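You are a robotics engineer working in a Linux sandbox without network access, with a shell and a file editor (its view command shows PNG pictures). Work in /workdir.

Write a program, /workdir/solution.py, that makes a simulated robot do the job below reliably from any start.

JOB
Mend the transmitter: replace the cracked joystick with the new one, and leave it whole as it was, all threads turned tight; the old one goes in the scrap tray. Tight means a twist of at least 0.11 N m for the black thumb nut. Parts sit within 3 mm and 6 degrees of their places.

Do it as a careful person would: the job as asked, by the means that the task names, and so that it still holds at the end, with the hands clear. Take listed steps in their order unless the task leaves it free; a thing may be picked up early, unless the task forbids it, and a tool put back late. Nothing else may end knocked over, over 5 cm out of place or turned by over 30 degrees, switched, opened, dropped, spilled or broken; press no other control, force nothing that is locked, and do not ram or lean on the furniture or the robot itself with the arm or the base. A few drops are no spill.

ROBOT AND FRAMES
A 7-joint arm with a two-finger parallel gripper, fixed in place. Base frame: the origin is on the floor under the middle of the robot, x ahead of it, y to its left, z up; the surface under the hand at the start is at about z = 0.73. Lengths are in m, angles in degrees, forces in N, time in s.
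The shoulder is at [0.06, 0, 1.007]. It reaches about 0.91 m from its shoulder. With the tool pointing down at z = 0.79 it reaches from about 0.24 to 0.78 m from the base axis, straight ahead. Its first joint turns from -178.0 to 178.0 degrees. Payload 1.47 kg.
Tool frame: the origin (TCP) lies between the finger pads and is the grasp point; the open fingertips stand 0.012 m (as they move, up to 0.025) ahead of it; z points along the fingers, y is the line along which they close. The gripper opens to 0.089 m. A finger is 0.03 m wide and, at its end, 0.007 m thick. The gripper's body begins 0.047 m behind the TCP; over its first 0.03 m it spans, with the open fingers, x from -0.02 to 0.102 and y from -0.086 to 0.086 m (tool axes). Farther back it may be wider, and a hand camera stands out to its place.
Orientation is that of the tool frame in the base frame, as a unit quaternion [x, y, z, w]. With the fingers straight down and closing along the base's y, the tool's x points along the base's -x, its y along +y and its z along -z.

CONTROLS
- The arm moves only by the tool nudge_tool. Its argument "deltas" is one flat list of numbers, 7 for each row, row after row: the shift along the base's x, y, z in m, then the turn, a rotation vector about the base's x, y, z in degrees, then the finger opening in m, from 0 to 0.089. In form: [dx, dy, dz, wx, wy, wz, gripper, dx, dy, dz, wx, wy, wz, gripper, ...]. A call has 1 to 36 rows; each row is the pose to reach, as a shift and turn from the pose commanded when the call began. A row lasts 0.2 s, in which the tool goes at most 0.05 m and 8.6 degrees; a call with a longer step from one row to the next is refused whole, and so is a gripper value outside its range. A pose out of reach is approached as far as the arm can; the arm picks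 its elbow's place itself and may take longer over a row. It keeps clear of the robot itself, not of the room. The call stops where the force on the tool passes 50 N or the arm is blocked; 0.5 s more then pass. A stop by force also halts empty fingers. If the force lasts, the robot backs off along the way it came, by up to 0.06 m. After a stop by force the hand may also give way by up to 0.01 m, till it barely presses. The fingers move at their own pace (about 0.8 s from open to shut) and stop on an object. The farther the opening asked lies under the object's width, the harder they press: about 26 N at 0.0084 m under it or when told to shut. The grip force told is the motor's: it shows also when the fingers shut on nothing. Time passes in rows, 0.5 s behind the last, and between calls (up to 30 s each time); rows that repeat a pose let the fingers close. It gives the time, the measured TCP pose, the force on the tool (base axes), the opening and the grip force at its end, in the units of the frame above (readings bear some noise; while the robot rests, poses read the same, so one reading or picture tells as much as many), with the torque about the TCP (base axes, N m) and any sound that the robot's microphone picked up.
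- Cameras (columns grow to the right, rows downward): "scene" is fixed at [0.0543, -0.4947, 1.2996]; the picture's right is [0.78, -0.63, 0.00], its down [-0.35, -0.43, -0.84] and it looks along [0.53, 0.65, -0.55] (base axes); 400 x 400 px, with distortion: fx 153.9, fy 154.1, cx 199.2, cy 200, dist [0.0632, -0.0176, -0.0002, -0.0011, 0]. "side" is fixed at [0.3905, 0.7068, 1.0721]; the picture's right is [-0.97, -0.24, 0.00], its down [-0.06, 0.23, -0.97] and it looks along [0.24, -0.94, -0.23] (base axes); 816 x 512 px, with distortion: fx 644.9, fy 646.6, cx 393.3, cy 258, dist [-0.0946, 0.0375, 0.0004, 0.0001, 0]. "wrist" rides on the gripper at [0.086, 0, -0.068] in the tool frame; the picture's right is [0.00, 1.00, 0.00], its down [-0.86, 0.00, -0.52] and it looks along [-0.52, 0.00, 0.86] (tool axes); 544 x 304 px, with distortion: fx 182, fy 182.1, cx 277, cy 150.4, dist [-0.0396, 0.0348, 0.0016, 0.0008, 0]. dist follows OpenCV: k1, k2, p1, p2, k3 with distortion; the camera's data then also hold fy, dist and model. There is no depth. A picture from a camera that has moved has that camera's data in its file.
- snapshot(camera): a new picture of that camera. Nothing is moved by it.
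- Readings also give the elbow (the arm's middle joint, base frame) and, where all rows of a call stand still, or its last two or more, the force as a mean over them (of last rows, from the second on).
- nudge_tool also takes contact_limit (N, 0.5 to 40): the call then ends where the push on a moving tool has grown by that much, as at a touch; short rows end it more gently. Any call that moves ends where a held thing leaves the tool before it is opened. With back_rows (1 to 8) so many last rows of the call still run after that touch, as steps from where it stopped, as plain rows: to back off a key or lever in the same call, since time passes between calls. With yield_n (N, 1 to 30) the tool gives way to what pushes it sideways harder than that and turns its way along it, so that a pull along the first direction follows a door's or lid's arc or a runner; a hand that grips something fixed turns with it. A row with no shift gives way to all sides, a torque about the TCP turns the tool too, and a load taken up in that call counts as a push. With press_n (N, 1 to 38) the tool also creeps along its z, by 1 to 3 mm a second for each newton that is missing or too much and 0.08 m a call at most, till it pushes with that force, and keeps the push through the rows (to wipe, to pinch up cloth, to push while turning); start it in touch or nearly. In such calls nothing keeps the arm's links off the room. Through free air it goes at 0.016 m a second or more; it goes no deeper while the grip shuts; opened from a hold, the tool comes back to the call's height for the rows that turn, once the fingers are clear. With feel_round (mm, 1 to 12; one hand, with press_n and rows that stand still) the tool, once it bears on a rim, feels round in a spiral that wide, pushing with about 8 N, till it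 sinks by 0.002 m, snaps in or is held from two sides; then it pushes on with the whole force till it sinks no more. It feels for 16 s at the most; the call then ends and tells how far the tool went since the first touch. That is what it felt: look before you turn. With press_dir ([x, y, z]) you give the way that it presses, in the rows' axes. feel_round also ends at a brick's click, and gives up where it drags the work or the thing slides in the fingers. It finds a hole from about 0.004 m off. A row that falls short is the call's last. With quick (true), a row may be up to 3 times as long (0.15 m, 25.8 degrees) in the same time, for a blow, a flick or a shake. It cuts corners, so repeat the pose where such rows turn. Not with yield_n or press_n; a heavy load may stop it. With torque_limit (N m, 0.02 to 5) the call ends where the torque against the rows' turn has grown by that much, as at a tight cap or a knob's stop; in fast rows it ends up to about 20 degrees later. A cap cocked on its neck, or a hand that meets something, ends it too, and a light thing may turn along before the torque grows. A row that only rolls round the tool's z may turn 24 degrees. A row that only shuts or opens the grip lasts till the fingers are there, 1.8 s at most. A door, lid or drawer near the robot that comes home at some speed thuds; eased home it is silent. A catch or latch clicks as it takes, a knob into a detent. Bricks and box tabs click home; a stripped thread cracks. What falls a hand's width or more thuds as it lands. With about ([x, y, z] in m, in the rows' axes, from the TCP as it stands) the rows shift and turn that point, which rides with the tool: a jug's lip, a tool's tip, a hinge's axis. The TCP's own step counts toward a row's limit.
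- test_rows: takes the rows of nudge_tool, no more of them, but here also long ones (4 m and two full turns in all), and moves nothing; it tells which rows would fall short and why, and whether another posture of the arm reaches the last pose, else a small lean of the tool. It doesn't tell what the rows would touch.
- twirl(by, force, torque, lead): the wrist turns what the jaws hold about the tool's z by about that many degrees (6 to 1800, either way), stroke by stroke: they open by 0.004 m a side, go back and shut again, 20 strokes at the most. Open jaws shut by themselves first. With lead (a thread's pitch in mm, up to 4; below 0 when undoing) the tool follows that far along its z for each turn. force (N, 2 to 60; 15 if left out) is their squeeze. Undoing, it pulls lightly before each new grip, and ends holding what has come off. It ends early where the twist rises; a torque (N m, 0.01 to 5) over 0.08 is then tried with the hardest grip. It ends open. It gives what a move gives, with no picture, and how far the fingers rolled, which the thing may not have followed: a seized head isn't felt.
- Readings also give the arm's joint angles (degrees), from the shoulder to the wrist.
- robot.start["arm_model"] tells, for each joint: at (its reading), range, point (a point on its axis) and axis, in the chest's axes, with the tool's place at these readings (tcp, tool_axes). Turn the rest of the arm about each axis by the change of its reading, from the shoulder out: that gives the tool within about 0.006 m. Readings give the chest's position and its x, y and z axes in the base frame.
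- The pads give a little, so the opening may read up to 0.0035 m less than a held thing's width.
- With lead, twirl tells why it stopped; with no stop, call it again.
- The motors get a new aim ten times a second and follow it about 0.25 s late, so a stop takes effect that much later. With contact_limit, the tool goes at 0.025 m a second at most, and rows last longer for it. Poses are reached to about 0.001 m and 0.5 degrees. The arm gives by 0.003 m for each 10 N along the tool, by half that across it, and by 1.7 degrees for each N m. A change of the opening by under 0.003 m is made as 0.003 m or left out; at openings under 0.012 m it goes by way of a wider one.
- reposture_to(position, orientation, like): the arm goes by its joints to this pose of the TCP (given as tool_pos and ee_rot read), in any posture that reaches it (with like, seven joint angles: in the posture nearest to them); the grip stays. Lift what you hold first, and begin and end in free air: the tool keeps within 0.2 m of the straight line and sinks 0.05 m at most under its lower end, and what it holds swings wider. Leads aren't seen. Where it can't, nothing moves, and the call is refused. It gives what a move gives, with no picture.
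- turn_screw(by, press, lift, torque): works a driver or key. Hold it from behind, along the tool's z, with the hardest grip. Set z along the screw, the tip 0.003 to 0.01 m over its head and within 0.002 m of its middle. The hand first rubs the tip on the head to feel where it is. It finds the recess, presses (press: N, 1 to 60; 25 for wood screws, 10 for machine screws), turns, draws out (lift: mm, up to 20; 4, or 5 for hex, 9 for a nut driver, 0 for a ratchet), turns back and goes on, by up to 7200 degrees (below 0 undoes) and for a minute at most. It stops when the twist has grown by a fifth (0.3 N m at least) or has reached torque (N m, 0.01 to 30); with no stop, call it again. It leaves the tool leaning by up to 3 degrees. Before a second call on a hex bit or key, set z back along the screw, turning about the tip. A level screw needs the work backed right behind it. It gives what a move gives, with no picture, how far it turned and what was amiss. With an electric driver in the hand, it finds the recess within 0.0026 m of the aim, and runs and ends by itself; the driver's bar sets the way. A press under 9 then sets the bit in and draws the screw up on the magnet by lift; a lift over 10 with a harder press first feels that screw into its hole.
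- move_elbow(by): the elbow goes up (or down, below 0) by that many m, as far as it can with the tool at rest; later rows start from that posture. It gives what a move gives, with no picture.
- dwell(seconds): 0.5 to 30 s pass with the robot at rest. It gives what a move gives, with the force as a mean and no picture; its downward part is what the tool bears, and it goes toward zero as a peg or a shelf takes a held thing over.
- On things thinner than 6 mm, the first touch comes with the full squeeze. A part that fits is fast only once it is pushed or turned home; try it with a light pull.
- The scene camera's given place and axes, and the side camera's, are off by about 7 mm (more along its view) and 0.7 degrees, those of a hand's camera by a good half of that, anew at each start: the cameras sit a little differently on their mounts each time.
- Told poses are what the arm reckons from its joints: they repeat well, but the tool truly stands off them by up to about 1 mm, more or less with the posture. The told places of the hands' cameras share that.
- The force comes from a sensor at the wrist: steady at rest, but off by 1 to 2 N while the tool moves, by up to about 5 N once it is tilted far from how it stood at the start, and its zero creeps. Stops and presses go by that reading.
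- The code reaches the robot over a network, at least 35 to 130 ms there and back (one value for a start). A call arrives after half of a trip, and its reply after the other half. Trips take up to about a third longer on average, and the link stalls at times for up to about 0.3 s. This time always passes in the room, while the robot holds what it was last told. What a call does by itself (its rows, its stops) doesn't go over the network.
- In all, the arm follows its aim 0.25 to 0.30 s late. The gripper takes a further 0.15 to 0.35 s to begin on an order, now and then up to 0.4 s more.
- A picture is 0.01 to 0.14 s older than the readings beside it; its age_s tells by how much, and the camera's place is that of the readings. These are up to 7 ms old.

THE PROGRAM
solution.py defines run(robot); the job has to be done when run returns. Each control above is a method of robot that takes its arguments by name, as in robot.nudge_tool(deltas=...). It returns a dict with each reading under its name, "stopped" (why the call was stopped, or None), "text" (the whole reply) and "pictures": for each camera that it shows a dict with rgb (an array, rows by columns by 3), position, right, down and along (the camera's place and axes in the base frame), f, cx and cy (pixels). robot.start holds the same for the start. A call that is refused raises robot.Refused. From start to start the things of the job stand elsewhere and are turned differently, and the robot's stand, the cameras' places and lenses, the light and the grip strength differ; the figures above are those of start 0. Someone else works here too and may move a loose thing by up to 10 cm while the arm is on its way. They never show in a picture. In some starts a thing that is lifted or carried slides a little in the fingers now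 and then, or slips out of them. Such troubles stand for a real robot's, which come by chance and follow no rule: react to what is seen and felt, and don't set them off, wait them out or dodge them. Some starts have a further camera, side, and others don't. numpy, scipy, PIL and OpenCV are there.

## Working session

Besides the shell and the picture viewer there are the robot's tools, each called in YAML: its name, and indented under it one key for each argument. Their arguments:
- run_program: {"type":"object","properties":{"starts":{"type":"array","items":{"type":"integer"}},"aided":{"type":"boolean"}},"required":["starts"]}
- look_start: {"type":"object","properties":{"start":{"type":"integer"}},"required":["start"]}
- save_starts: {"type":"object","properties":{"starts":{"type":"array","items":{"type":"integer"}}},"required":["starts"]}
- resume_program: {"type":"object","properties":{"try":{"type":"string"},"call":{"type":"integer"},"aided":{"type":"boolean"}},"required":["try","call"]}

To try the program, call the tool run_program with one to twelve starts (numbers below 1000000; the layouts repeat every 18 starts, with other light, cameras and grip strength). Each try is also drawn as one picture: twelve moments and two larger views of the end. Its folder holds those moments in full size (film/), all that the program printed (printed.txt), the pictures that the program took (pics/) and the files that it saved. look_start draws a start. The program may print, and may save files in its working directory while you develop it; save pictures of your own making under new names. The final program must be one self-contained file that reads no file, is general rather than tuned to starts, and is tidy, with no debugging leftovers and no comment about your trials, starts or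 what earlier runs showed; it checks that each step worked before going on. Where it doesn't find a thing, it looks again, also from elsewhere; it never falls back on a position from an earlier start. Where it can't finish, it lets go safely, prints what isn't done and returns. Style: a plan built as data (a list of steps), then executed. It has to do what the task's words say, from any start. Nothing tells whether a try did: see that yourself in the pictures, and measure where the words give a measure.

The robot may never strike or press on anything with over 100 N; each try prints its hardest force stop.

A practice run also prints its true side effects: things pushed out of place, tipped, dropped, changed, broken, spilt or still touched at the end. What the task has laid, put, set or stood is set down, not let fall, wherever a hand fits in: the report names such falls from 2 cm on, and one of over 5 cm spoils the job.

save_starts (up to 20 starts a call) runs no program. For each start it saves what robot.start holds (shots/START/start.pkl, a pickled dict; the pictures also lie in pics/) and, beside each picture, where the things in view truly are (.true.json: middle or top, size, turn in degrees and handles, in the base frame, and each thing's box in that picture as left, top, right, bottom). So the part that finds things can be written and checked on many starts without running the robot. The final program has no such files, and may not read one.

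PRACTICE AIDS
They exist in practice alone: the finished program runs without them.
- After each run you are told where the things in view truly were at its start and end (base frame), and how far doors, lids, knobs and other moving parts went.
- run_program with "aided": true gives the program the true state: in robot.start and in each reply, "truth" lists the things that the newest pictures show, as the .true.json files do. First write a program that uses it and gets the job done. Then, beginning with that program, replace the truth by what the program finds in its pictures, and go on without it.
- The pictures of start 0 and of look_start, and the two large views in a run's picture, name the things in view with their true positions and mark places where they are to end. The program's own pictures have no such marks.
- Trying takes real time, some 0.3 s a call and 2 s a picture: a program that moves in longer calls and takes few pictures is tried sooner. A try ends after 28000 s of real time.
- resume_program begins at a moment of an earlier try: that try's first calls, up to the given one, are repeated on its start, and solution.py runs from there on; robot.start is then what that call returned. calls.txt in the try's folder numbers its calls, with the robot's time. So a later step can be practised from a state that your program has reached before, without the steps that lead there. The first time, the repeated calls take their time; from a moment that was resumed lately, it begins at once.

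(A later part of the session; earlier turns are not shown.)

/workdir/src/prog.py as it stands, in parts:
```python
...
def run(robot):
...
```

```bash
cd /workdir && sed -n 358,860p solution.py
```

```text
        in_sight = sum(len(points) for points, *_ in found)
        if in_sight < min(0.2 * len(outline.points), 40):
            return Fit(guess, 0.0, views[0].mount, 0)
        for _ in range(3):
            error = errors(x, found)
            slopes = np.stack([errors(x + step, found) - error for step in 1e-3 * np.eye(len(x))], 1) / 1e-3
            weight = 1 / (1 + (error / (0.1 * reach ** 2)) ** 2) / (0.25 * reach) ** 2
            x -= np.linalg.solve(slopes.T @ (slopes * weight[:, None]) + np.eye(len(x)),
                                 slopes.T @ (error * weight) + x)
    pose, mount = unpack(x)
    return Fit(pose, np.sum(np.abs(errors(x, found)) < 0.8) / in_sight, mount, in_sight)


def best_of(fits):
    return max(fits, key=lambda found: found.score, default=Fit(None, 0.0, None, 0))


# ---------------------------------------------------------------- blobs of colour

def hue_mask(low, high, saturation):
    def mask(rgb):
        hsv = cv2.cvtColor(rgb / 255, cv2.COLOR_RGB2HSV)
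        return ((hsv[..., 0] - low) % 360 < (high - low) % 360) & (hsv[..., 1] > saturation) & (hsv[..., 2] > 0.12)
    return mask


is_orange = hue_mask(9, 36, 0.55)
is_red = hue_mask(335, 9, 0.4)
is_teal = hue_mask(155, 192, 0.5)
is_tan = hue_mask(12, 60, 0.15)


def is_dark(rgb):
    value = rgb.max(-1)
    return np.clip((0.8 - value / np.median(value)) / 0.3, 0, 1)


def either(*masks):
    return lambda rgb: np.max([mask(rgb) for mask in masks], 0)


def stands_out(rgb):
    """Small patches that are darker than what lies round them."""
    grey = cv2.blur(rgb.mean(-1), (3, 3))
    return grey < 0.72 * cv2.morphologyEx(grey, cv2.MORPH_CLOSE, np.ones((45, 45), np.uint8))


def grid_of(pose, half, cell):
    """Points that cover a rectangle round a pose."""
    x, y = np.meshgrid(*(np.arange(-size, size + cell / 2, cell) for size in half))
    return carried(pose, np.stack([x, y, 0 * x], -1))


def blobs(view, mask_of, z, length, width):
    """The patches of a colour at height z whose length and width lie in these ranges.

    Each is given as a pose with y along its length.
    """
    drop = view.told[2, 3] - z
    cell = drop / 250
    points = grid_of(flat(*view.told[:2, 3], z), (1.5 * drop, 1.5 * drop), cell)
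    rgb, seen = view.colours(points)
    mask = cv2.morphologyEx((mask_of(rgb) & seen).astype(np.uint8), cv2.MORPH_CLOSE, np.ones((3, 3), np.uint8))
    poses = []
    for contour in cv2.findContours(mask, cv2.RETR_EXTERNAL, cv2.CHAIN_APPROX_SIMPLE)[0]:
        centre, size, angle = cv2.minAreaRect(contour)
        if length[0] < max(size) * cell < length[1] and width[0] < min(size) * cell < width[1]:
            poses.append(flat(*points[0, 0, :2] + cell * np.array(centre), z, angle + 90 * (size[0] > size[1])))
    return poses


# ---------------------------------------------------------------- parts that lie any way up

def soft_masks(views, mask_of):
    return [cv2.GaussianBlur(mask_of(view.rgb).astype(np.float32), (0, 0), 1.0) for view in views]


def coloured(views, mask_of, points):
    """Those points of a grid that have a colour in most of the views that show them."""
    values, seen = np.array([view.colours(points, mask) for view, mask
                             in zip(views, soft_masks(views, mask_of))]).swapaxes(0, 1)
    return points[(values * seen).sum(0) > 0.55 * np.maximum(seen.sum(0), 2)]


def darkening(views, earlier, points):
    """For each point of a grid, how many views show it darker than earlier ones from the same places did."""
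    votes = 0
    for view, before in zip(views, earlier):
        now, seen = view.colours(points, view.rgb.mean(-1))
        then, _ = before.colours(points, cv2.erode(before.rgb.mean(-1), np.ones((3, 3), np.uint8)))
        votes += seen * np.clip((0.85 - (now + 5) / (then + 5)) / 0.25, 0, 1)
    return votes


def likely_poses(views, body, mask_of, seeds, anchor):
    """A random search for the poses in which a body just fills a mask in all views, best first.

    It starts with the body's anchor point on the seeds, turned every way, and stays near them.
    """
    masks, random = soft_masks(views, mask_of), np.random.default_rng(0)
    size = np.linalg.norm(body.points - anchor, axis=1).mean()
    inside, outside = (body.points - anchor + way * 0.002 * body.normals for way in (-1, 1))

    def likeness(turns, places):
        axes, total, count = turns.inv().as_matrix(), 0, 0
        for view, mask in zip(views, masks):
            showing = shown(body, turns.inv().apply(view.told[:3, 3] - places) + anchor)
            within, seen = view.colours(inside @ axes + places[:, None], mask)
            beside, _ = view.colours(outside @ axes + places[:, None], mask)
            total += np.sum((within - 0.6 * beside) * (showing & seen), 1)
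            count += np.sum(showing * (0.3 + 0.7 * seen), 1)
        return total / count

    turns, places = Rotation.random(8000, random), random.choice(seeds, 8000)
    scores, origins = likeness(turns, places), places
    for count, reach in zip(np.geomspace(1000, 24, 10).astype(int), np.geomspace(1, 0.15, 10)):
        best = np.argsort(-scores)[:count]
        turns, places, scores, origins = turns[best], places[best], scores[best], origins[best]
        for _ in range(12):
            steps = reach * random.normal(size=(count, 6)) * random.random((count, 6)) ** 2
            new_turns = turns * Rotation.from_rotvec(0.8 * steps[:, :3])
            new_places = places + turns.apply(0.6 * size * steps[:, 3:])
            new_scores = likeness(new_turns, new_places) - (np.linalg.norm(new_places - origins, axis=1) > size)
            better = (new_scores > scores)[:, None]
            turns = Rotation.from_quat(np.where(better, new_turns.as_quat(), turns.as_quat()))
            places, scores = np.where(better, new_places, places), np.maximum(new_scores, scores)
    return [frame(places[i], turns[i].as_rotvec(degrees=True)) @ frame(-anchor) for i in np.argsort(-scores)]


# ---------------------------------------------------------------- the table

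class Block(namedtuple("Block", "pose half height")):
    """A box that stands on its pose."""

    def _beyond(self, points):
        local = carried(inverse(self.pose), points) - self.height / 2 * UP
        return np.abs(local) - (*self.half, self.height / 2)

    def distance(self, points):
        """How far points lie outside the box; below zero inside it."""
        beyond = self._beyond(points)
        return np.linalg.norm(np.maximum(beyond, 0), axis=-1) + np.minimum(beyond.max(-1), 0)

    def beside(self, points):
        """How far points lie beside the box, seen along its height."""
        return np.linalg.norm(np.maximum(self._beyond(points)[..., :2], 0), axis=-1)

    def points(self, step=1.0):
        return carried(self.pose, lattice((*-np.array(self.half), 0), (*self.half, self.height), step))


def lattice(low, high, step):
    """Points that fill the box between two corners, at most a step apart."""
    axes = (np.linspace(a, b, math.ceil(abs(b - a) / step) + 1) for a, b in zip(low, high))
    return np.stack(np.meshgrid(*axes), -1).reshape(-1, 3)


def table_colour(rgb, reference):
    """Where the colours are the table's, in light or in soft shade."""
    total = rgb.sum(-1, keepdims=True) + 1e-6
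    alike = np.linalg.norm(rgb / total - reference / reference.sum(), axis=-1) < 0.045
    return alike & (np.abs(total[..., 0] / reference.sum() - 0.95) < 0.45)


class TableMap:
    """Where the table is free of unknown things; each of these is taken to rise steeply from its rim."""

    CELL = 0.005

    def __init__(self, views, z, known=()):
        self.points = grid_of(flat(0.4, 0, z), (0.7, 1.0), self.CELL)
        self.radius = np.linalg.norm(self.points[..., :2] - SHOULDER[:2], axis=-1)
        free = np.zeros(self.radius.shape, bool)
        for view in views:
            rgb, seen = view.colours(self.points)
            colour = np.median(rgb[seen & (np.abs(self.radius - 0.52) < 0.15)], 0)
            free |= seen & table_colour(cv2.blur(rgb, (2, 2)), colour)
        for block in known:
            free |= block.beside(self.points) < 0.025
        self.free = cv2.morphologyEx(free.astype(np.uint8), cv2.MORPH_CLOSE, np.ones((3, 3), np.uint8)) > 0
        self.room = self._depth(self.free)
        self.relief = z + np.clip(1.5 * (self._depth(~self.free) - self.room + 0.01), 0, 0.3)

    def _depth(self, mask):
        return cv2.distanceTransform(mask.astype(np.uint8), cv2.DIST_L2, 5) * self.CELL

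    def cells(self, points):
        cells = np.round((points[..., 1::-1] - self.points[0, 0, 1::-1]) / self.CELL).astype(int)
        return tuple(np.moveaxis(np.clip(cells, 0, np.subtract(self.free.shape, 1)), -1, 0))

    def clearance(self, points, blocks):
        """The least distance from points to the table, to unknown things and to blocks."""
        least = np.min(points[:, 2] - self.relief[self.cells(points)])
        low = points[points[:, 2] < self.points[0, 0, 2] + 0.14]
        return min([least] + [block.distance(low).min(initial=1.0) for block in blocks])


# ---------------------------------------------------------------- the hand

def hand_points(gap):
    """Points that fill the fingers, their links, the gripper's body and the wrist, in the tool's frame."""
    finger = np.vstack([lattice((-0.015, gap / 2, -0.01), (0.015, gap / 2 + 0.008, fingertip(gap)), 0.006),
                        lattice((-0.017, gap / 2 + 0.008, -0.04), (0.017, gap / 2 + 0.024, -0.008), 0.009)])
    return np.vstack([finger, finger * (1, -1, 1),
                      lattice((-0.024, -0.088, -0.044), (0.106, 0.088, -0.044), 0.01),
                      lattice((-0.024, -0.088, -0.077), (0.106, 0.088, -0.06), 0.02),
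                      lattice((-0.042, -0.042, -0.29), (0.042, 0.042, -0.09), 0.03)])


def stretch(tool):
    """The distance from the shoulder to the wrist."""
    return np.linalg.norm(carried(tool, (0, 0, -WRIST_TO_TCP)) - SHOULDER)


def drawn_in(tool, reach):
    """A tool pose moved toward the shoulder, at its height, till the wrist is within a reach."""
    wrist = carried(tool, (0, 0, -WRIST_TO_TCP)) - SHOULDER
    share = min(0.0, math.sqrt(reach ** 2 - wrist[2] ** 2) / np.linalg.norm(wrist[:2]) - 1)
    return flat(*share * wrist[:2]) @ tool


def lean_of(tool):
    return 180 - tilt_of(tool)


def roll_of(tool):
    """How far the camera's side of the tool is turned from facing away from the shoulder."""
    return wrapped(yaw_of(tool) - azimuth(tool[:3, 3]))


def straightened(tool):
    return drawn_in(pointing_down(tool[:3, 3], yaw_of(tool)), WRIST_REACH - 0.02)


def lean_to_reach(position, yaw):
    """The least lean with which the tool gets to a position, or None."""
    return next((lean for lean in range(0, 52, 2) if stretch(pointing_down(position, yaw, lean)) <= WRIST_REACH), None)


# ---------------------------------------------------------------- the arm

class Arm:
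    """Moves the tool, and notices when a held thing is lost.

    Rows count from the commanded pose, about which the measured pose scatters; aim follows the
    commanded pose, as the mean of what the readings since the last stop tell of it.
    """

    ROWS_A_CALL = 36
    WIDE_OPEN = 0.089

    def __init__(self, robot):
        self.robot = robot
        self.opening = self.WIDE_OPEN
        self.held_width = None
        self.tangled = False        # whether a move fell short since the arm was last unfolded
        self._read(robot.start)

    def _read(self, reply, aim=None):
        self.reply, self.gap = reply, reply["finger_gap"]
        self.pose = frame(reply["tool_pos"], Rotation.from_quat(reply["ee_rot"]).as_rotvec(degrees=True))
        if aim is None or reply["stopped"] or np.any(np.greater(mismatch(aim, self.pose), (0.0025, 1.5))):
            self.aim, self.readings = self.pose, 1
        else:
            self.readings = min(self.readings + 1, 5)
            error = inverse(aim) @ self.pose
            self.aim = aim @ frame(error[:3, 3] / self.readings, turn_of(error) / self.readings)
        if self.held_width and not self.grips(self.held_width):
            self.held_width = None
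            raise Trouble("the part slipped out of the fingers")
        return reply

    def grips(self, width):
        return abs(self.gap - width) < 0.0045

    @property
    def askew(self):
        """Whether the upper arm has drifted far round, as it does over many moves."""
        return abs(self.reply["joint angles"][2]) > 55

    def picture(self, mount):
        view = View(self.robot.snapshot(camera="wrist")["pictures"]["wrist"], self.gap, mount)
        self.pose = view.tool
        return view

    def _follow(self, poses, **options):
        rows = [[*(pose[:3, 3] - self.aim[:3, 3]), *turn_of(pose @ inverse(self.aim)), self.opening]
                for pose in poses]
        deltas = [float(x) for row in rows for x in row]
        reply = self._read(self.robot.nudge_tool(deltas=deltas, **options), poses[-1])
        if not reply["stopped"] and np.any(np.greater(mismatch(self.pose, poses[-1]), (0.007, 4))):
            self.tangled = True
            raise FellShort("the arm fell short")
        return reply

    def path(self, start, goal, step):
        """Steps to a goal; the tool stays in reach, and rolls the way that keeps the last joint off its limits."""
        roll = azimuth(start[:3, 3]) - self.reply["joint angles"][6]
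        first = roll + wrapped(yaw_of(start) - roll)
        last = azimuth(goal[:3, 3]) + roll_of(goal)
        upright = flat(yaw=-first) @ frame(turn=turn_of(start))
        swing = turn_of(inverse(upright) @ flat(yaw=-last) @ goal)
        shift = goal[:3, 3] - start[:3, 3]
        reach = max(WRIST_REACH, stretch(start), stretch(goal))
        least = max(1, np.linalg.norm(shift) / step, (abs(last - first) + np.linalg.norm(swing)) / 8)
        for count in itertools.count(math.ceil(least)):
            poses = [drawn_in(flat(*start[:3, 3] + part * shift, first + part * (last - first))
                              @ upright @ frame(turn=part * swing), reach) for part in np.linspace(0, 1, count + 1)]
            if all(mismatch(a, b)[0] < 0.045 for a, b in zip(poses, poses[1:])):
                return poses[1:]

    def move(self, goal, step=0.035):
        """Moves through free air."""
        path = self.path(self.aim, goal, step) + [goal]
        for start in range(0, len(path), 20):
            stopped = self._follow(path[start:start + 20])["stopped"]
            if stopped:
                raise Trouble(f"the arm stopped: {stopped}")

    def feel_to(self, goal, step=0.004, force=4.0):
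        """Moves slowly and stops at a touch; tells whether there was one."""
        path = self.path(self.aim, goal, step)
        for start in range(0, len(path), self.ROWS_A_CALL):
            if self._follow(path[start:start + self.ROWS_A_CALL], contact_limit=force)["stopped"]:
                return True
        return False

    def feel_round(self):
        """Lets a held part that bears on a rim find its way in."""
        self._read(self.robot.nudge_tool(deltas=([0.0] * 6 + [self.opening]) * 3, press_n=5.0, feel_round=3.0))

    def jaws(self, opening):
        """Opens or shuts the jaws, with the tool at rest."""
        self.opening, self.held_width = opening, None
        self._follow([self.aim] * 3)

    def grip(self, width):
        self.jaws(0.0)
        if not self.grips(width):
            raise Trouble(f"the jaws shut to {self.gap:.4f} m, not on the part")
        self.held_width = width

    def twirl(self, **options):
        self.held_width = None
        reply = self._read(self.robot.twirl(**options))
        self.opening = self.gap
        return reply

    @property
    def twist(self):
        return self.reply["ft_torque"][2]

    def roll(self, by):
        """Turns the tool a little about its z, and gives the twist on it."""
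        self._follow([self.aim @ flat(yaw=by)])
        return self.twist

    def unfold_to(self, goal):
        """Goes to a pose high over the table, in the posture with the elbow upright."""
        reply = self.robot.reposture_to(
            position=[float(x) for x in goal[:3, 3]],
            orientation=[float(x) for x in Rotation.from_matrix(goal[:3, :3]).as_quat()],
            like=[azimuth(goal[:3, 3]), 0, 0, 110, 0, 50, 0])
        self.tangled = False
        self._read(reply)


# ---------------------------------------------------------------- the parts

# How a kind of part looks.
Look = namedtuple("Look", [
    "outline",              # the edges that show from above when it stands upright
    "body", "marks",        # its silhouette, and the edges on its faces, any way up
    "colour", "colour_z",   # the mask for its patch of colour, and that patch's height in it
    "length", "breadth",    # the ranges for that patch's size, seen from above
    "filled",               # the mask that its silhouette fills
    "sure",                 # the least score that is believed when it lies any way up
    "most_tilt"])           # how far it can tip over in a fall

# How a kind of part is handled.
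Kind = namedtuple("Kind", [
    "look",
    "boxes",                # the boxes round it, bottom first: half sizes, underside and top
    "symmetry",             # the least turn about z that leaves it the same
    "width", "opening",     # its width in the jaws; the opening to come down round it in its seat
    "grip", "depth",        # the height of the point that is gripped; how far the fingertips pass it
    "room", "hover",        # free table round it when put aside; the lift that clears its seat
    "play"])                # the shifts and turns in the jaws that a picture can tell apart

NUT_KIND = Kind(
    Look(NUT, NUT_BODY, NUT_MARKS, stands_out, 0.008, (0.013, 0.036), (0.010, 0.028), is_dark, 0.46, 180),
    boxes=[((0.009, 0.009), 0, NUT_HEIGHT)], symmetry=30, width=0.0172, opening=0.0255,
    grip=0.0065, depth=0.004, room=0.045, hover=0.017, play=(0.004, 0.0005, 1e-5, 0.01, 0.01, 0.01))
PLATE_KIND = Kind(
    Look(PLATE, PLATE_BODY, PLATE_MARKS, is_orange, 0.009, (0.14, 0.22), (0.04, 0.085), is_orange, 0.65, 90),
    boxes=[((0.0285, 0.088), 0, PLATE_THICKNESS), ((0.013, 0.0045), PLATE_THICKNESS, 0.031)],
    symmetry=180, width=0.0087, opening=0.021,
    grip=0.023, depth=0.0073, room=0.05, hover=0.029, play=(0.004, 0.0005, 0.004, 1, 8, 2))
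NEW_KIND = Kind(
    Look(joystick_face(TEAL), joystick_body(BLACK, TEAL), joystick_face(TEAL),
         is_teal, 0.029, (0.025, 0.085), (0.02, 0.055), either(is_dark, is_teal), 0.35, 180),
    boxes=[((0.023, 0.023), 0, 0.028), ((0.005, 0.005), 0.028, 0.056)], symmetry=90, width=0.046, opening=0.058,
    grip=0.020, depth=0.0022, room=0.07, hover=0.022, play=(0.004, 0.0005, 0.004, 1, 8, 2))
OLD_KIND = NEW_KIND._replace(look=Look(
    joystick_face(2 * LIGHT), joystick_body(TAN, TAN), joystick_face(2 * LIGHT),
    is_tan, 0.024, (0.035, 0.095), (0.035, 0.075), either(is_dark, is_tan), 0.33, 180))

# A way to hold a part: the tool's pose in the part's frame, the width in the jaws, the tool's lean for
# putting the part down, and how much less welcome this is than the plain hold from above.
Hold = namedtuple("Hold", "tool width lean cost")
MOST_LEAN = 70
SPINS = [frame(turn=turn) for group in "OI" for turn in Rotation.create_group(group).as_rotvec(degrees=True)]


def blocks_of(kind, pose):
    return [Block(pose @ flat(z=low), half, high - low) for half, low, high in kind.boxes]


def resting(kind, tool, place, lean):
    """The pose of a part, held with a tool pose in its frame, as it touches a place with the tool at a lean."""
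    pose = place @ pointing_down((0, 0, 0), 0, lean) @ frame(turn=-turn_of(tool))
    return raised(pose, place[2, 3] - carried(pose, kind.look.body.points)[:, 2].min())


def holds_of(kind):
    """The holds that keep the fingers off the part's foot, and off the table as it is put down.

    The first is the plain one. Most others stand the part up; the rest get it out of a tight spot.
    """
    hand, foot, holds = hand_points(kind.opening), blocks_of(kind, np.eye(4))[0], []
    attitudes = [(0, pitch) for pitch in (*range(0, 200, 10), *range(-10, -160, -20))]
    if kind is NUT_KIND:
        attitudes += [(90, 0), (-90, 0)]
    offsets = (0, 0.006, 0.0115, -0.006, -0.0115)
    for (tip, pitch), offset, deeper in itertools.product(attitudes, offsets, (0, 0.008)):
        tool = (frame(kind.grip * UP, (tip, 0, 0)) @ pointing_down((0, 0, 0), 0, pitch)
                @ flat(offset, 0, kind.depth + deeper - fingertip(kind.width)))
        for lean in (min(max(pitch, 0), MOST_LEAN), 0):
            pose = resting(kind, tool, np.eye(4), lean)
            if min(carried(pose @ tool, hand)[:, 2].min(), foot.distance(carried(tool, hand)).min()) > 0.0015:
                cost = 3 + 0.01 * lean + 0.06 * tilt_of(pose) + 100 * abs(offset) - 50 * deeper
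                holds.append(Hold(tool, NUT_HEIGHT if tip else kind.width, lean, cost if holds else 0))
                break
    return holds


def recognise(views, look, seeds, guesses=()):
    """Fits a part that lies any way up, with its patch of colour near one of the seeds."""
    likely = likely_poses(views, look.body, look.filled, seeds, look.colour_z * UP)
    middle = frame(np.median(look.body.points, 0) * UP)
    guesses = [*guesses, *likely, *(likely[0] @ middle @ spin @ inverse(middle) for spin in SPINS)]
    fits = [fit(views, joined(look.body, look.marks), guess, (0.004,) * 3 + (12,) * 3, (7, 4, 3, 2, 2))
            for guess in guesses if tilt_of(guess) <= look.most_tilt]
    return max(fits, key=lambda found: (found.score - 0.3) * math.sqrt(found.samples))


class Part:
    def __init__(self, name, kind, seat, parking, seated=True):
        self.name, self.kind = name, kind
        self.seat = seat            # its place, in the transmitter's frame
        self.parking = parking      # where it is best put aside, in the same frame
        self.seated = seated
        self.lost = False           # whether it has fallen since it was last seen
        self.pose = None            # where it was last seen or held
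        self.turn = 0               # how far its frame was turned in it, to suit the grasps
        self.holds = holds_of(kind)
        self.hold = self.holds[0]   # how it was last taken
        self.in_hand = None         # its pose in the tool's frame

    @property
    def upright(self):
        return math.radians(tilt_of(self.pose)) * math.hypot(*self.kind.boxes[0][0]) < 0.0035

    @property
    def middle(self):
        return carried(self.pose, self.kind.look.colour_z * UP)

    def seen_at(self, pose):
        """Takes on the pose that looks like the one seen, and is turned least from the last."""
        alike = [pose @ flat(yaw=turn) for turn in range(0, 360, self.kind.symmetry)]
        self.pose = pose if self.pose is None else min(alike, key=lambda other: mismatch(self.pose, other)[1])

    def is_reversed(self, turn=0):
        """Whether the plate, taken with a further turn of its frame, would go back the other way round."""
        return self.kind is PLATE_KIND and (self.turn + turn) % 360 != 0

    def hand_on(self, pose):
        """The tool pose that has the part in the plain hold when it stands at a pose."""
        return pose @ self.holds[0].tool

    def hand_round(self, pose, hold):
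        """The tool pose for a hold on the part at a pose, short of the wrist's limit; the jaws square it up."""
        tool = pose @ hold.tool
        roll, pivot = roll_of(tool), carried(pose, self.kind.grip * UP)
        return flat(*pivot, np.clip(roll, -166, 166) - roll) @ flat(*-pivot) @ tool

    def hand_at(self, place, lean):
        """The tool pose at this lean that has the part, as it is held, touch a place."""
        return resting(self.kind, self.hold.tool, place, lean) @ inverse(self.in_hand)


# ---------------------------------------------------------------- the job
```

```bash
cd /workdir && sed -n 860,1318p solution.py
```

```text
class Job:
    TRAVEL = 0.135          # TCP over the table: the empty hand clears all that stands there
    SEEN = 0.6              # the least score of a fit that is believed
    TIGHT = 0.11            # N m

    def __init__(self, robot):
        self.arm = Arm(robot)
        self.mount = np.eye(4)
        self.table = TABLE_GUESS
        self.case = self.tray = self.sound_seat = self.map = None
        self.overviews, self.close_views = [], []
        self.occupied = []          # places on the table that turned out not to be bare
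        self.failed = []            # tool poses of grasps that came to nothing
        self.taken = None
        self.parts = {part.name: part for part in (
            Part("left nut", NUT_KIND, flat(0, STUD_Y, PLATE_THICKNESS), flat(-0.15, 0.075)),
            Part("right nut", NUT_KIND, flat(0, -STUD_Y, PLATE_THICKNESS), flat(-0.15, -0.075)),
            Part("plate", PLATE_KIND, flat(), flat(-0.22, yaw=90)),
            Part("old joystick", OLD_KIND, None, flat(-0.15, -0.17)),
            Part("new joystick", NEW_KIND, None, flat(-0.1, 0.19), seated=False))}

    @property
    def held(self):
        return self.taken if self.arm.held_width else None

    # ------------------------------------------------------------ what stands where

    def seat_pose(self, part, turn=0.0):
        return self.case @ part.seat @ flat(yaw=turn)

    def pose_of(self, part):
        return self.seat_pose(part) if part.seated else part.pose

    def case_block(self):
        return Block(self.case @ flat(-0.022, 0, -CASE_HEIGHT), (0.068, 0.093), CASE_HEIGHT)

    def tray_floor(self):
        return Block(self.tray, (0.055, 0.065), 0.003)

    def blocks(self, but=None):
        """Everything known on the table, as boxes."""
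        blocks = [self.case_block(), Block(self.case_block().pose, (0.074, 0.104), 0.024),
                  Block(self.case @ flat(0.06, 0, -0.025), (0.02, 0.006), 0.025)]
        blocks += [Block(self.case @ flat(0, y), (0.003, 0.003), STUD_HEIGHT) for y in (-STUD_Y, STUD_Y)]
        if self.sound_seat is not None:
            blocks += blocks_of(NEW_KIND, self.case @ self.sound_seat)
            blocks += [block for part in self.parts.values() if part is not but and not part.lost
                       and self.pose_of(part) is not None for block in blocks_of(part.kind, self.pose_of(part))]
        if self.tray is not None:
            blocks.append(self.tray_floor())
            for side in (-1, 1):
                blocks += [Block(self.tray @ flat(side * 0.053), (0.002, 0.065), 0.024),
                           Block(self.tray @ flat(0, side * 0.063), (0.055, 0.002), 0.024)]
        return blocks

    def surfaces(self):
        """The boxes on whose tops a loose part may lie, lowest first."""
        tops = [Block(flat(z=self.table), (2.0, 2.0), 0.0)]
        if self.tray is not None:
            tops.append(self.tray_floor())
        tops.append(self.case_block())
        if self.parts["plate"].seated:
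            tops.append(blocks_of(PLATE_KIND, self.case)[0])
        return tops

    def support(self, points):
        """The height of the surface under points."""
        return np.max([(top.pose[2, 3] + top.height) * (top.beside(points) == 0) for top in self.surfaces()], 0)

    def is_twin(self, part, points):
        """Which points lie where something else is known to be that could pass for a part."""
        def passes(kind):
            return kind is part.kind or part.kind is NUT_KIND and kind is not PLATE_KIND

        twins = [self.pose_of(other) for other in self.parts.values()
                 if other is not part and passes(other.kind) and not other.lost]
        if passes(NEW_KIND):
            twins.append(self.case @ self.sound_seat)
        places = np.reshape([twin[:2, 3] for twin in twins], (-1, 2))
        return np.any(np.linalg.norm(points[..., None, :2] - places, axis=-1) < 0.003 + part.kind.width / 2, -1)

    # ------------------------------------------------------------ moving

    def rise(self):
        if self.arm.pose[2, 3] < self.table + self.TRAVEL - 0.003:
            self.arm.move(at_height(self.arm.aim, self.table + self.TRAVEL), 0.02)

    def carrying_height(self, goal):
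        """The least height of the TCP at which the held part gets over all on its way to a goal."""
        part, start = self.held, self.arm.aim
        load = np.vstack([block.points(0.008) for block in blocks_of(part.kind, part.in_hand)])
        way = [start] + self.arm.path(start, at_height(goal, start[2, 3]), 0.012)
        points = np.vstack([carried(at_height(tool, 0), np.vstack([load, hand_points(self.arm.gap)])) for tool in way])
        height, blocks = self.table + 0.066 - points[:, 2].min(), self.blocks(part)
        while height < self.table + 0.2 and self.map.clearance(points + height * UP, blocks) < 0.008:
            height += 0.004
        return height

    def travel(self, goal):
        """Goes to a pose over a goal. A hand that leans far stands upright to roll, or its wrist would flip."""
        if self.arm.askew and not self.held:
            self.unfold()
        if lean_of(self.arm.aim) + lean_of(goal) > 55 and abs(roll_of(goal) - roll_of(self.arm.aim)) > 45:
            self.cross(straightened(self.arm.aim))
            self.cross(straightened(goal))
        self.cross(goal)

    def cross(self, goal):
        """Goes up, across, and stops over a goal. A held part is carried low, so that it cannot fall far."""
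        if self.held:
            height = self.carrying_height(goal)
            self.arm.move(at_height(self.arm.aim, max(height, self.arm.aim[2, 3])), 0.02)
            self.arm.move(at_height(goal, max(goal[2, 3], height)), 0.025)
        else:
            self.rise()
            self.arm.move(at_height(goal, max(goal[2, 3], self.table + self.TRAVEL)))

    def unfold(self):
        """Goes high and upright, as far as the joints let it, and from there into the arm's usual posture."""
        with contextlib.suppress(FellShort):
            self.arm.feel_to(drawn_in(at_height(self.arm.aim, self.table + 0.22), WRIST_REACH))
        if self.arm.pose[2, 3] < self.table + 0.1:
            raise Trouble("the hand is too low for the arm to unfold")
        with contextlib.suppress(FellShort):
            self.arm.move(straightened(at_height(self.arm.aim, self.table + 0.22)))
        self.arm.unfold_to(self.overlook(azimuth(self.arm.pose[:3, 3])))

    def descend(self, goal):
        """Goes down where nothing should be in the way."""
        if self.arm.feel_to(goal) and self.arm.feel_to(goal) and mismatch(self.arm.pose, goal)[0] > 0.003:
            raise Trouble("the hand met something on its way down")

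    def lower(self, goal):
        """Lowers the held part till it rests; tells how far over the goal that is."""
        for _ in range(3):
            touched = self.arm.feel_to(raised(goal, -0.004), 0.001, 3.0)
            left = self.arm.pose[2, 3] - goal[2, 3]
            if not touched or left < 0.0015:
                break
        return left

    # ------------------------------------------------------------ looking

    def look(self):
        return self.arm.picture(self.mount)

    def past_held(self, view):
        return view.without(blocks_of(self.held.kind, view.tool @ self.held.in_hand) if self.held else ())

    def overlook(self, angle):
        return pointing_down((*(SHOULDER + 0.56 * heading(angle))[:2], self.table + 0.32), angle, 20)

    def views_from(self, poses):
        """Pictures from tool poses that clear all on the table."""
        self.rise()
        self.arm.opening = Arm.WIDE_OPEN
        views = []
        for pose in poses:
            self.travel(pose)
            views.append(self.look())
        return views

    def views_round(self, place, distance):
        """Pictures of a place from five sides, from no nearer than is safe."""
        self.rise()
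        self.arm.opening = Arm.WIDE_OPEN
        lean = lean_to_reach((*place[:2], self.table + self.TRAVEL), azimuth(place))
        axis = pointing_down(place, azimuth(place), 50 if lean is None else lean)
        blocks, hand = self.blocks(), hand_points(Arm.WIDE_OPEN)
        sweep = np.vstack([carried(axis @ flat(yaw=turn), hand) for turn in range(-144, 145, 12)])
        while distance < 0.2 and self.map.clearance(sweep - distance * axis[:3, 2], blocks) < 0.012:
            distance += 0.006
        way = 1 if self.arm.reply["joint angles"][6] > 0 else -1
        poses = [drawn_in(axis @ flat(z=-distance, yaw=way * turn), WRIST_REACH) for turn in (144, 72, 0, -72, -144)]
        self.travel(poses[0])
        self.descend(poses[0])
        views = []
        for pose in poses:
            self.arm.move(pose)
            views.append(self.look())
        return views

    def track(self, view):
        """Follows the transmitter, which has some play in its cradle."""
        found = fit([self.past_held(view)], CASE_AND_PLATE if self.parts["plate"].seated else CASE,
                    at_height(self.case, self.table + CASE_HEIGHT), (0.001, 0.001, 0.0004, 0.1, 0.1, 0.7))
        if found.score > self.SEEN:
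            self.case = levelled(found.pose)
        return found.score > self.SEEN

    def upright_guesses(self, part, view):
        """The poses in which a part would stand with its patch of colour where a picture shows one."""
        look = part.kind.look
        return [at_height(patch, z) @ flat(yaw=turn)
                for z in {top.pose[2, 3] + top.height for top in self.surfaces()}
                for patch in blobs(view, look.colour, z + look.colour_z, look.length, look.breadth)
                if self.support(patch[:3, 3]) == z for turn in ((0, 30, 60) if part.kind.symmetry == 90 else (0,))]

    def spot(self, part, view):
        """Seeks a loose part in a picture, where it was and then standing elsewhere; tells whether it is there."""
        kind, look = part.kind, part.kind.look
        if part.pose is not None and not part.upright:
            found = fit([view], joined(look.body, look.marks), part.pose, (0.0015,) * 3 + (2,) * 3)
            return found.score > 0.6 * look.sure or not found.samples
        slack = (0.004, 0.004, 0.0003, 0.1, 0.1, 0.01 if kind is NUT_KIND else 12)

        def best(guesses, least):
            fits = [fit([view], look.outline, guess, slack) for guess in guesses]
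            return best_of(found for found in fits if found.score > least and not self.is_twin(part, found.pose[:3, 3]))

        found = best([] if part.pose is None else [part.pose], 0.4)
        if found.score < self.SEEN:
            found = best_of([found, best(self.upright_guesses(part, view), 0.75 if kind is NUT_KIND else self.SEEN)])
        if found.pose is not None:
            part.seen_at(levelled(found.pose))
        return found.pose is not None

    def spot_tray(self, view):
        guesses = [at_height(patch, self.table) @ flat(yaw=turn) for turn in (0, 90)
                   for patch in blobs(view, is_red, self.table + 0.015, (0.10, 0.19), (0.07, 0.16))]
        found = best_of(fit([view], TRAY, guess, (0.008, 0.008, 0.001, 0.1, 0.1, 6), (9, 6, 4, 3, 2))
                        for guess in guesses + ([] if self.tray is None else [self.tray]))
        if found.score > self.SEEN:
            self.tray = at_height(levelled(found.pose), self.table)
        return found.score > self.SEEN

    def search(self, name, spot, last):
        """Looks for a thing from high over its last place, and then from elsewhere."""
        around = azimuth((self.case if last is None else last)[:3, 3])
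        for turn in (0, 25, -25, 55, -55):
            self.travel(self.overlook(around + turn))
            if spot(self.look()):
                return
        raise Trouble(f"the {name} is nowhere to be seen")

    def lying_places(self, part, radius):
        """A grid of the points round a part's last place, just over what lies there, where it may be now."""
        points = self.map.points[self.map.free & (np.linalg.norm(self.map.points - part.middle, axis=-1) < radius)]
        points[:, 2] = self.support(points)
        points = points[~self.is_twin(part, points)]
        return points[:, None] + np.arange(0.005, 0.018 if part.kind is NUT_KIND else 0.06, 0.004)[:, None] * UP

    def by_colour(self, part, views, radius):
        """Yields the rough poses of things that have a part's colour and shape."""
        look = part.kind.look
        seeds = coloured(views, look.colour, self.lying_places(part, radius))
        guesses = [pose for view in views for pose in self.upright_guesses(part, view)]
        for _ in range(3):
            guesses = [pose for pose in guesses if np.any(blocks_of(part.kind, pose)[0].distance(seeds) < 0)]
            rough = recognise(views, look, seeds, guesses) if len(seeds) else best_of([])
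            if rough.score < 0.6 * look.sure:
                return
            yield rough.pose
            seeds = seeds[blocks_of(part.kind, rough.pose)[0].distance(seeds) > 0.012]

    def by_change(self, part, views):
        """Yields the places that have darkened since the first pictures, save those where parts were put."""
        points = self.lying_places(part, 0.5)
        votes = darkening(views, self.overviews + self.close_views, points)
        for other in self.parts.values():
            if other is not part and not (other.seated or other.lost):
                votes[blocks_of(other.kind, other.pose)[0].beside(points) < 0.012] = 0
        for _ in range(3):
            if votes.max() < 1.8:
                return
            near = np.linalg.norm(points - points[votes == votes.max()][0], axis=-1) < part.kind.look.length[1] / 2
            yield frame(points[near & (votes > 0.8 * votes.max())].mean(0) - part.kind.look.colour_z * UP)
            votes[near] = 0

    def inspect(self, part):
        """Finds a part that may lie any way up. A nut is too like other dark things to go by its colour first."""
        stands, sure = [view.tool for view in self.overviews + self.close_views], part.kind.look.sure
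        searches = [
            (lambda: self.by_change(part, self.views_from(stands)) if part.kind is NUT_KIND else (), 0.85 * sure),
            (lambda: self.by_colour(part, self.views_round(np.array([*part.middle[:2], self.table]), 0.15), 0.2), sure),
            (lambda: self.by_colour(part, self.views_from(stands), 0.5), sure)]
        part.lost = True
        if not any(self.confirm(part, pose, least) for search, least in searches for pose in search()):
            raise Trouble(f"the {part.name} is not seen lying anywhere in a way that it can be taken")

    def confirm(self, part, pose, least):
        """Looks closely at what may be a fallen part, and tells whether it is."""
        look = part.kind.look
        middle = carried(pose, look.colour_z * UP)
        views = self.views_round(middle, 0.025 + part.kind.boxes[-1][2])
        found = recognise(views, look, lattice(middle - 0.004, middle + 0.004, 0.002), [pose])
        if found.score < least or self.is_twin(part, carried(found.pose, look.colour_z * UP)):
            return False
        part.seen_at(found.pose)
        part.lost = False
        if part.upright:
            part.pose = levelled(part.pose)
        elif part.kind is NUT_KIND:
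            part.pose = part.pose @ flat(yaw=math.degrees(math.atan2(part.pose[2, 1], part.pose[2, 0])))
        return True

    def locate(self, part):
        """Finds a loose part from where the hand is, or else from elsewhere."""
        if part.lost or not self.spot(part, self.look()):
            self.inspect(part)

    def check_grip(self, view):
        """Measures how a part sits in the plain hold; tells whether it is seen there."""
        part = self.held
        outline, slack = part.kind.look.outline, part.kind.play
        guess = view.tool @ part.in_hand
        found = fit([view], outline, guess, slack)
        if found.score < 0.8:
            found = best_of([found] + [fit([view], outline, guess @ frame((x, 0, 0), (0, turn, 0)), slack)
                                       for x in (-0.008, -0.004, 0.004, 0.008) for turn in (-10, 0, 10)])
        if found.score > 0.5:
            part.pose, part.in_hand = found.pose, inverse(view.tool) @ found.pose
        return found.score > 0.5

    # ------------------------------------------------------------ taking

    def best_grasp(self, part):
        """How to take a loose part: the turn of its frame, and the hold."""
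        options = []
        for turn, hold in itertools.product(range(0, 360, part.kind.symmetry), part.holds):
            tool = part.hand_round(part.pose @ flat(yaw=turn), hold)
            lean, roll = lean_of(tool), roll_of(tool)
            if lean < 55 and stretch(at_height(tool, self.table + self.TRAVEL)) < WRIST_REACH + 0.012:
                tried = sum(shift < 0.01 and angle < 20 for shift, angle in (mismatch(tool, f) for f in self.failed))
                cost = hold.cost + 0.05 * lean + 2.5 * (roll / 180) ** 2 + 4 * tried + 3 * part.is_reversed(turn)
                options.append((cost, turn, hold, tool))
        if not options:
            raise Trouble(f"the {part.name} is out of reach")
        blocks, hand, least = self.blocks(part), hand_points(part.kind.width + 0.014), math.inf
        for cost, turn, hold, tool in sorted(options, key=lambda option: option[0]):
            for back, wanted in ((0, 0.002), (0.006, 0.006), (0.025, 0.006)):
                if cost < least:
                    cost += 1500 * max(wanted - self.map.clearance(carried(tool @ flat(z=-back), hand), blocks), 0)
            if cost < least:
                least, best = cost, (turn, hold)
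        return best

    def approach(self, part):
        """Brings the open fingers round a loose part; tells whether it stayed where it was seen."""
        def hand(back):
            return part.hand_round(part.pose, part.hold) @ flat(z=-back)

        def stayed(tolerance):
            before = part.pose
            part.lost = not self.spot(part, self.look())
            shift, angle = mismatch(before, part.pose)
            return not part.lost and shift < tolerance and angle < 12

        self.travel(hand(0.008 + part.kind.boxes[-1][2]))
        if part.upright and not stayed(0.008):
            return False
        self.descend(hand(0.008 + part.kind.boxes[-1][2]))
        if not stayed(0.008):
            return False
        self.descend(hand(0))
        too_dark = part.kind is NUT_KIND and not part.upright       # in the shadow of the fingers
        return too_dark or stayed(0.004)

    def take_loose(self, part):
        for _ in range(6):
            if part.lost:
                self.inspect(part)
            turn, part.hold = self.best_grasp(part)
            part.pose, part.turn = part.pose @ flat(yaw=turn), part.turn + turn
            self.failed.append(part.hand_round(part.pose, part.hold))
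            self.rise()
            self.arm.opening = part.kind.width + 0.014
            if self.approach(part):
                self.close_on(part)
                self.failed.clear()
                return
        raise Trouble(f"the {part.name} could not be taken")

    def close_on(self, part):
        self.taken, part.in_hand = part, inverse(part.hold.tool)
        self.arm.grip(part.hold.width)

    def let_go(self):
        part = self.held
        part.pose = self.arm.pose @ part.in_hand
        self.arm.jaws(part.kind.opening)
        self.taken = None

    def lift(self, by, force):
        """Draws the part that was just gripped up and free; lets it be if it sticks."""
        part, start = self.held, self.arm.aim
        seated, part.seated = part.seated, False
        if not self.arm.feel_to(raised(start, by), 0.002, force):
            return True
        self.arm.feel_to(start, 0.001)
        self.let_go()
        part.seated, part.lost = seated, not seated
        return False

    def hover_over_seat(self, part, turn=0.0):
        """Brings the open hand down round a part that sits on the transmitter."""
        self.rise()
        self.arm.opening = part.kind.opening
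        self.travel(part.hand_on(self.seat_pose(part, turn)))
        if not self.track(self.look()):
            raise Trouble("the transmitter is not seen where it was")
        part.pose, part.hold = self.seat_pose(part, turn), part.holds[0]
        goal = raised(part.hand_on(part.pose), 0.0015 * (part.kind is NUT_KIND))
        self.arm.move(at_height(goal, self.table + 0.118))
        self.descend(goal)

    def turn_for(self, nut, way):
        """The hand's turn at a stud that leaves the wrist room for strokes this way round."""
        return wrapped(azimuth(self.seat_pose(nut)[:3, 3]) - 25 * way - yaw_of(self.case))

    def recentre(self, nut, turn):
        """Puts the open jaws back on the stud's axis."""
        goal = raised(nut.hand_on(self.seat_pose(nut, turn)), 0.0015)
        self.arm.move(at_height(goal, np.clip(self.arm.pose[2, 3], goal[2, 3], goal[2, 3] + 0.004)))

    def unscrew(self, nut):
        turn = self.turn_for(nut, 1)
        self.hover_over_seat(nut, turn)
        for force in (30, 30, 30, 60, 60):
            self.arm.twirl(by=-900, force=force, lead=-THREAD_PITCH)
            if self.arm.grips(nut.kind.width):
                self.close_on(nut)
                if self.lift(0.012, 6.0):
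                    return
            self.recentre(nut, turn)
        raise Trouble(f"the {nut.name} does not come off")

    def take(self, part):
        """Takes a part off the transmitter, or from wherever it lies."""
        if self.held is part:
            return
        if part.seated and part.kind is NUT_KIND:
            return self.unscrew(part)
        if part.seated:
            self.hover_over_seat(part)
            self.close_on(part)
        else:
            self.take_loose(part)
        if not self.lift(part.kind.hover, 12.0):
            raise Trouble(f"the {part.name} sticks")

    def take_plainly(self, part):
        """Takes a part in the plain hold; one that lies awkwardly is stood up on the table first."""
        for _ in range(5):
            self.take(part)
            if part.hold is part.holds[0] and not part.is_reversed() and self.check_grip(self.look()):
                return
            self.park()
        raise Trouble(f"the {part.name} could not be stood up")

    # ------------------------------------------------------------ setting down

    def free_place(self, part):
        """An upright pose on the bare table where a part can be put from its hold, and taken again.

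        A hand that has to lean does so across the arm, which keeps the wrist off its limits.
        """
        kind, lean = part.kind, part.hold.lean
```

```bash
cd /workdir && python -c "
import cv2,numpy as np
def sheet(run,ids,out):
    ims=[]
    for i in ids:
        im=cv2.imread(f'runs/{run}/pics/{i:03d}_wrist.png')
        cv2.putText(im,f'{run[4:]} {i}',(5,18),0,0.6,(0,255,255),2)
        ims.append(im)
    while len(ims)%3: ims.append(ims[0]*0)
    cv2.imwrite(out,np.vstack([np.hstack(ims[i:i+3]) for i in range(0,len(ims),3)]))
sheet('034_start5001',[114,120,123,129,131,133,136,139,141,144,149,153],'/tmp/s5001.png')
sheet('034_start40213',[114,119,122,129,131,133,135,138,140,147,149,151],'/tmp/s40213.png')
"; cat runs/034_start5001/pics/136_wrist.json; grep -c snapshot runs/034_start5001/calls.txt; grep snapshot runs/034_start5001/calls.txt | head -32 | tr '\n' ';'
```

```text
{"position": [0.4958, 0.2025, 0.9028], "right": [0.6188, -0.7855, 0.0043], "down": [-0.6742, -0.5283, 0.5162], "along": [-0.4032, -0.3224, -0.8565], "f": 182.0, "cx": 277.0, "cy": 150.4, "fy": 182.1, "dist": [-0.0396, 0.0348, 0.0016, 0.0008, 0], "model": "radial", "age_s": 0.101}71
4 6.0 s snapshot;6 7.5 s snapshot;8 9.8 s snapshot;10 12.1 s snapshot;19 31.1 s snapshot;21 34.4 s snapshot;23 36.5 s snapshot;25 40.8 s snapshot;27 44.1 s snapshot;29 46.2 s snapshot;31 50.9 s snapshot;47 240.6 s snapshot;53 252.4 s snapshot;55 254.7 s snapshot;71 443.3 s snapshot;79 457.4 s snapshot;81 459.3 s snapshot;88 473.1 s snapshot;94 486.5 s snapshot;96 488.8 s snapshot;101 498.5 s snapshot;104 503.8 s snapshot;110 516.8 s snapshot;112 520.5 s snapshot;114 522.9 s snapshot;116 525.2 s snapshot;119 528.4 s snapshot;121 530.7 s snapshot;124 535.7 s snapshot;129 543.4 s snapshot;133 548.2 s snapshot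;135 551.1 s snapshot;
```

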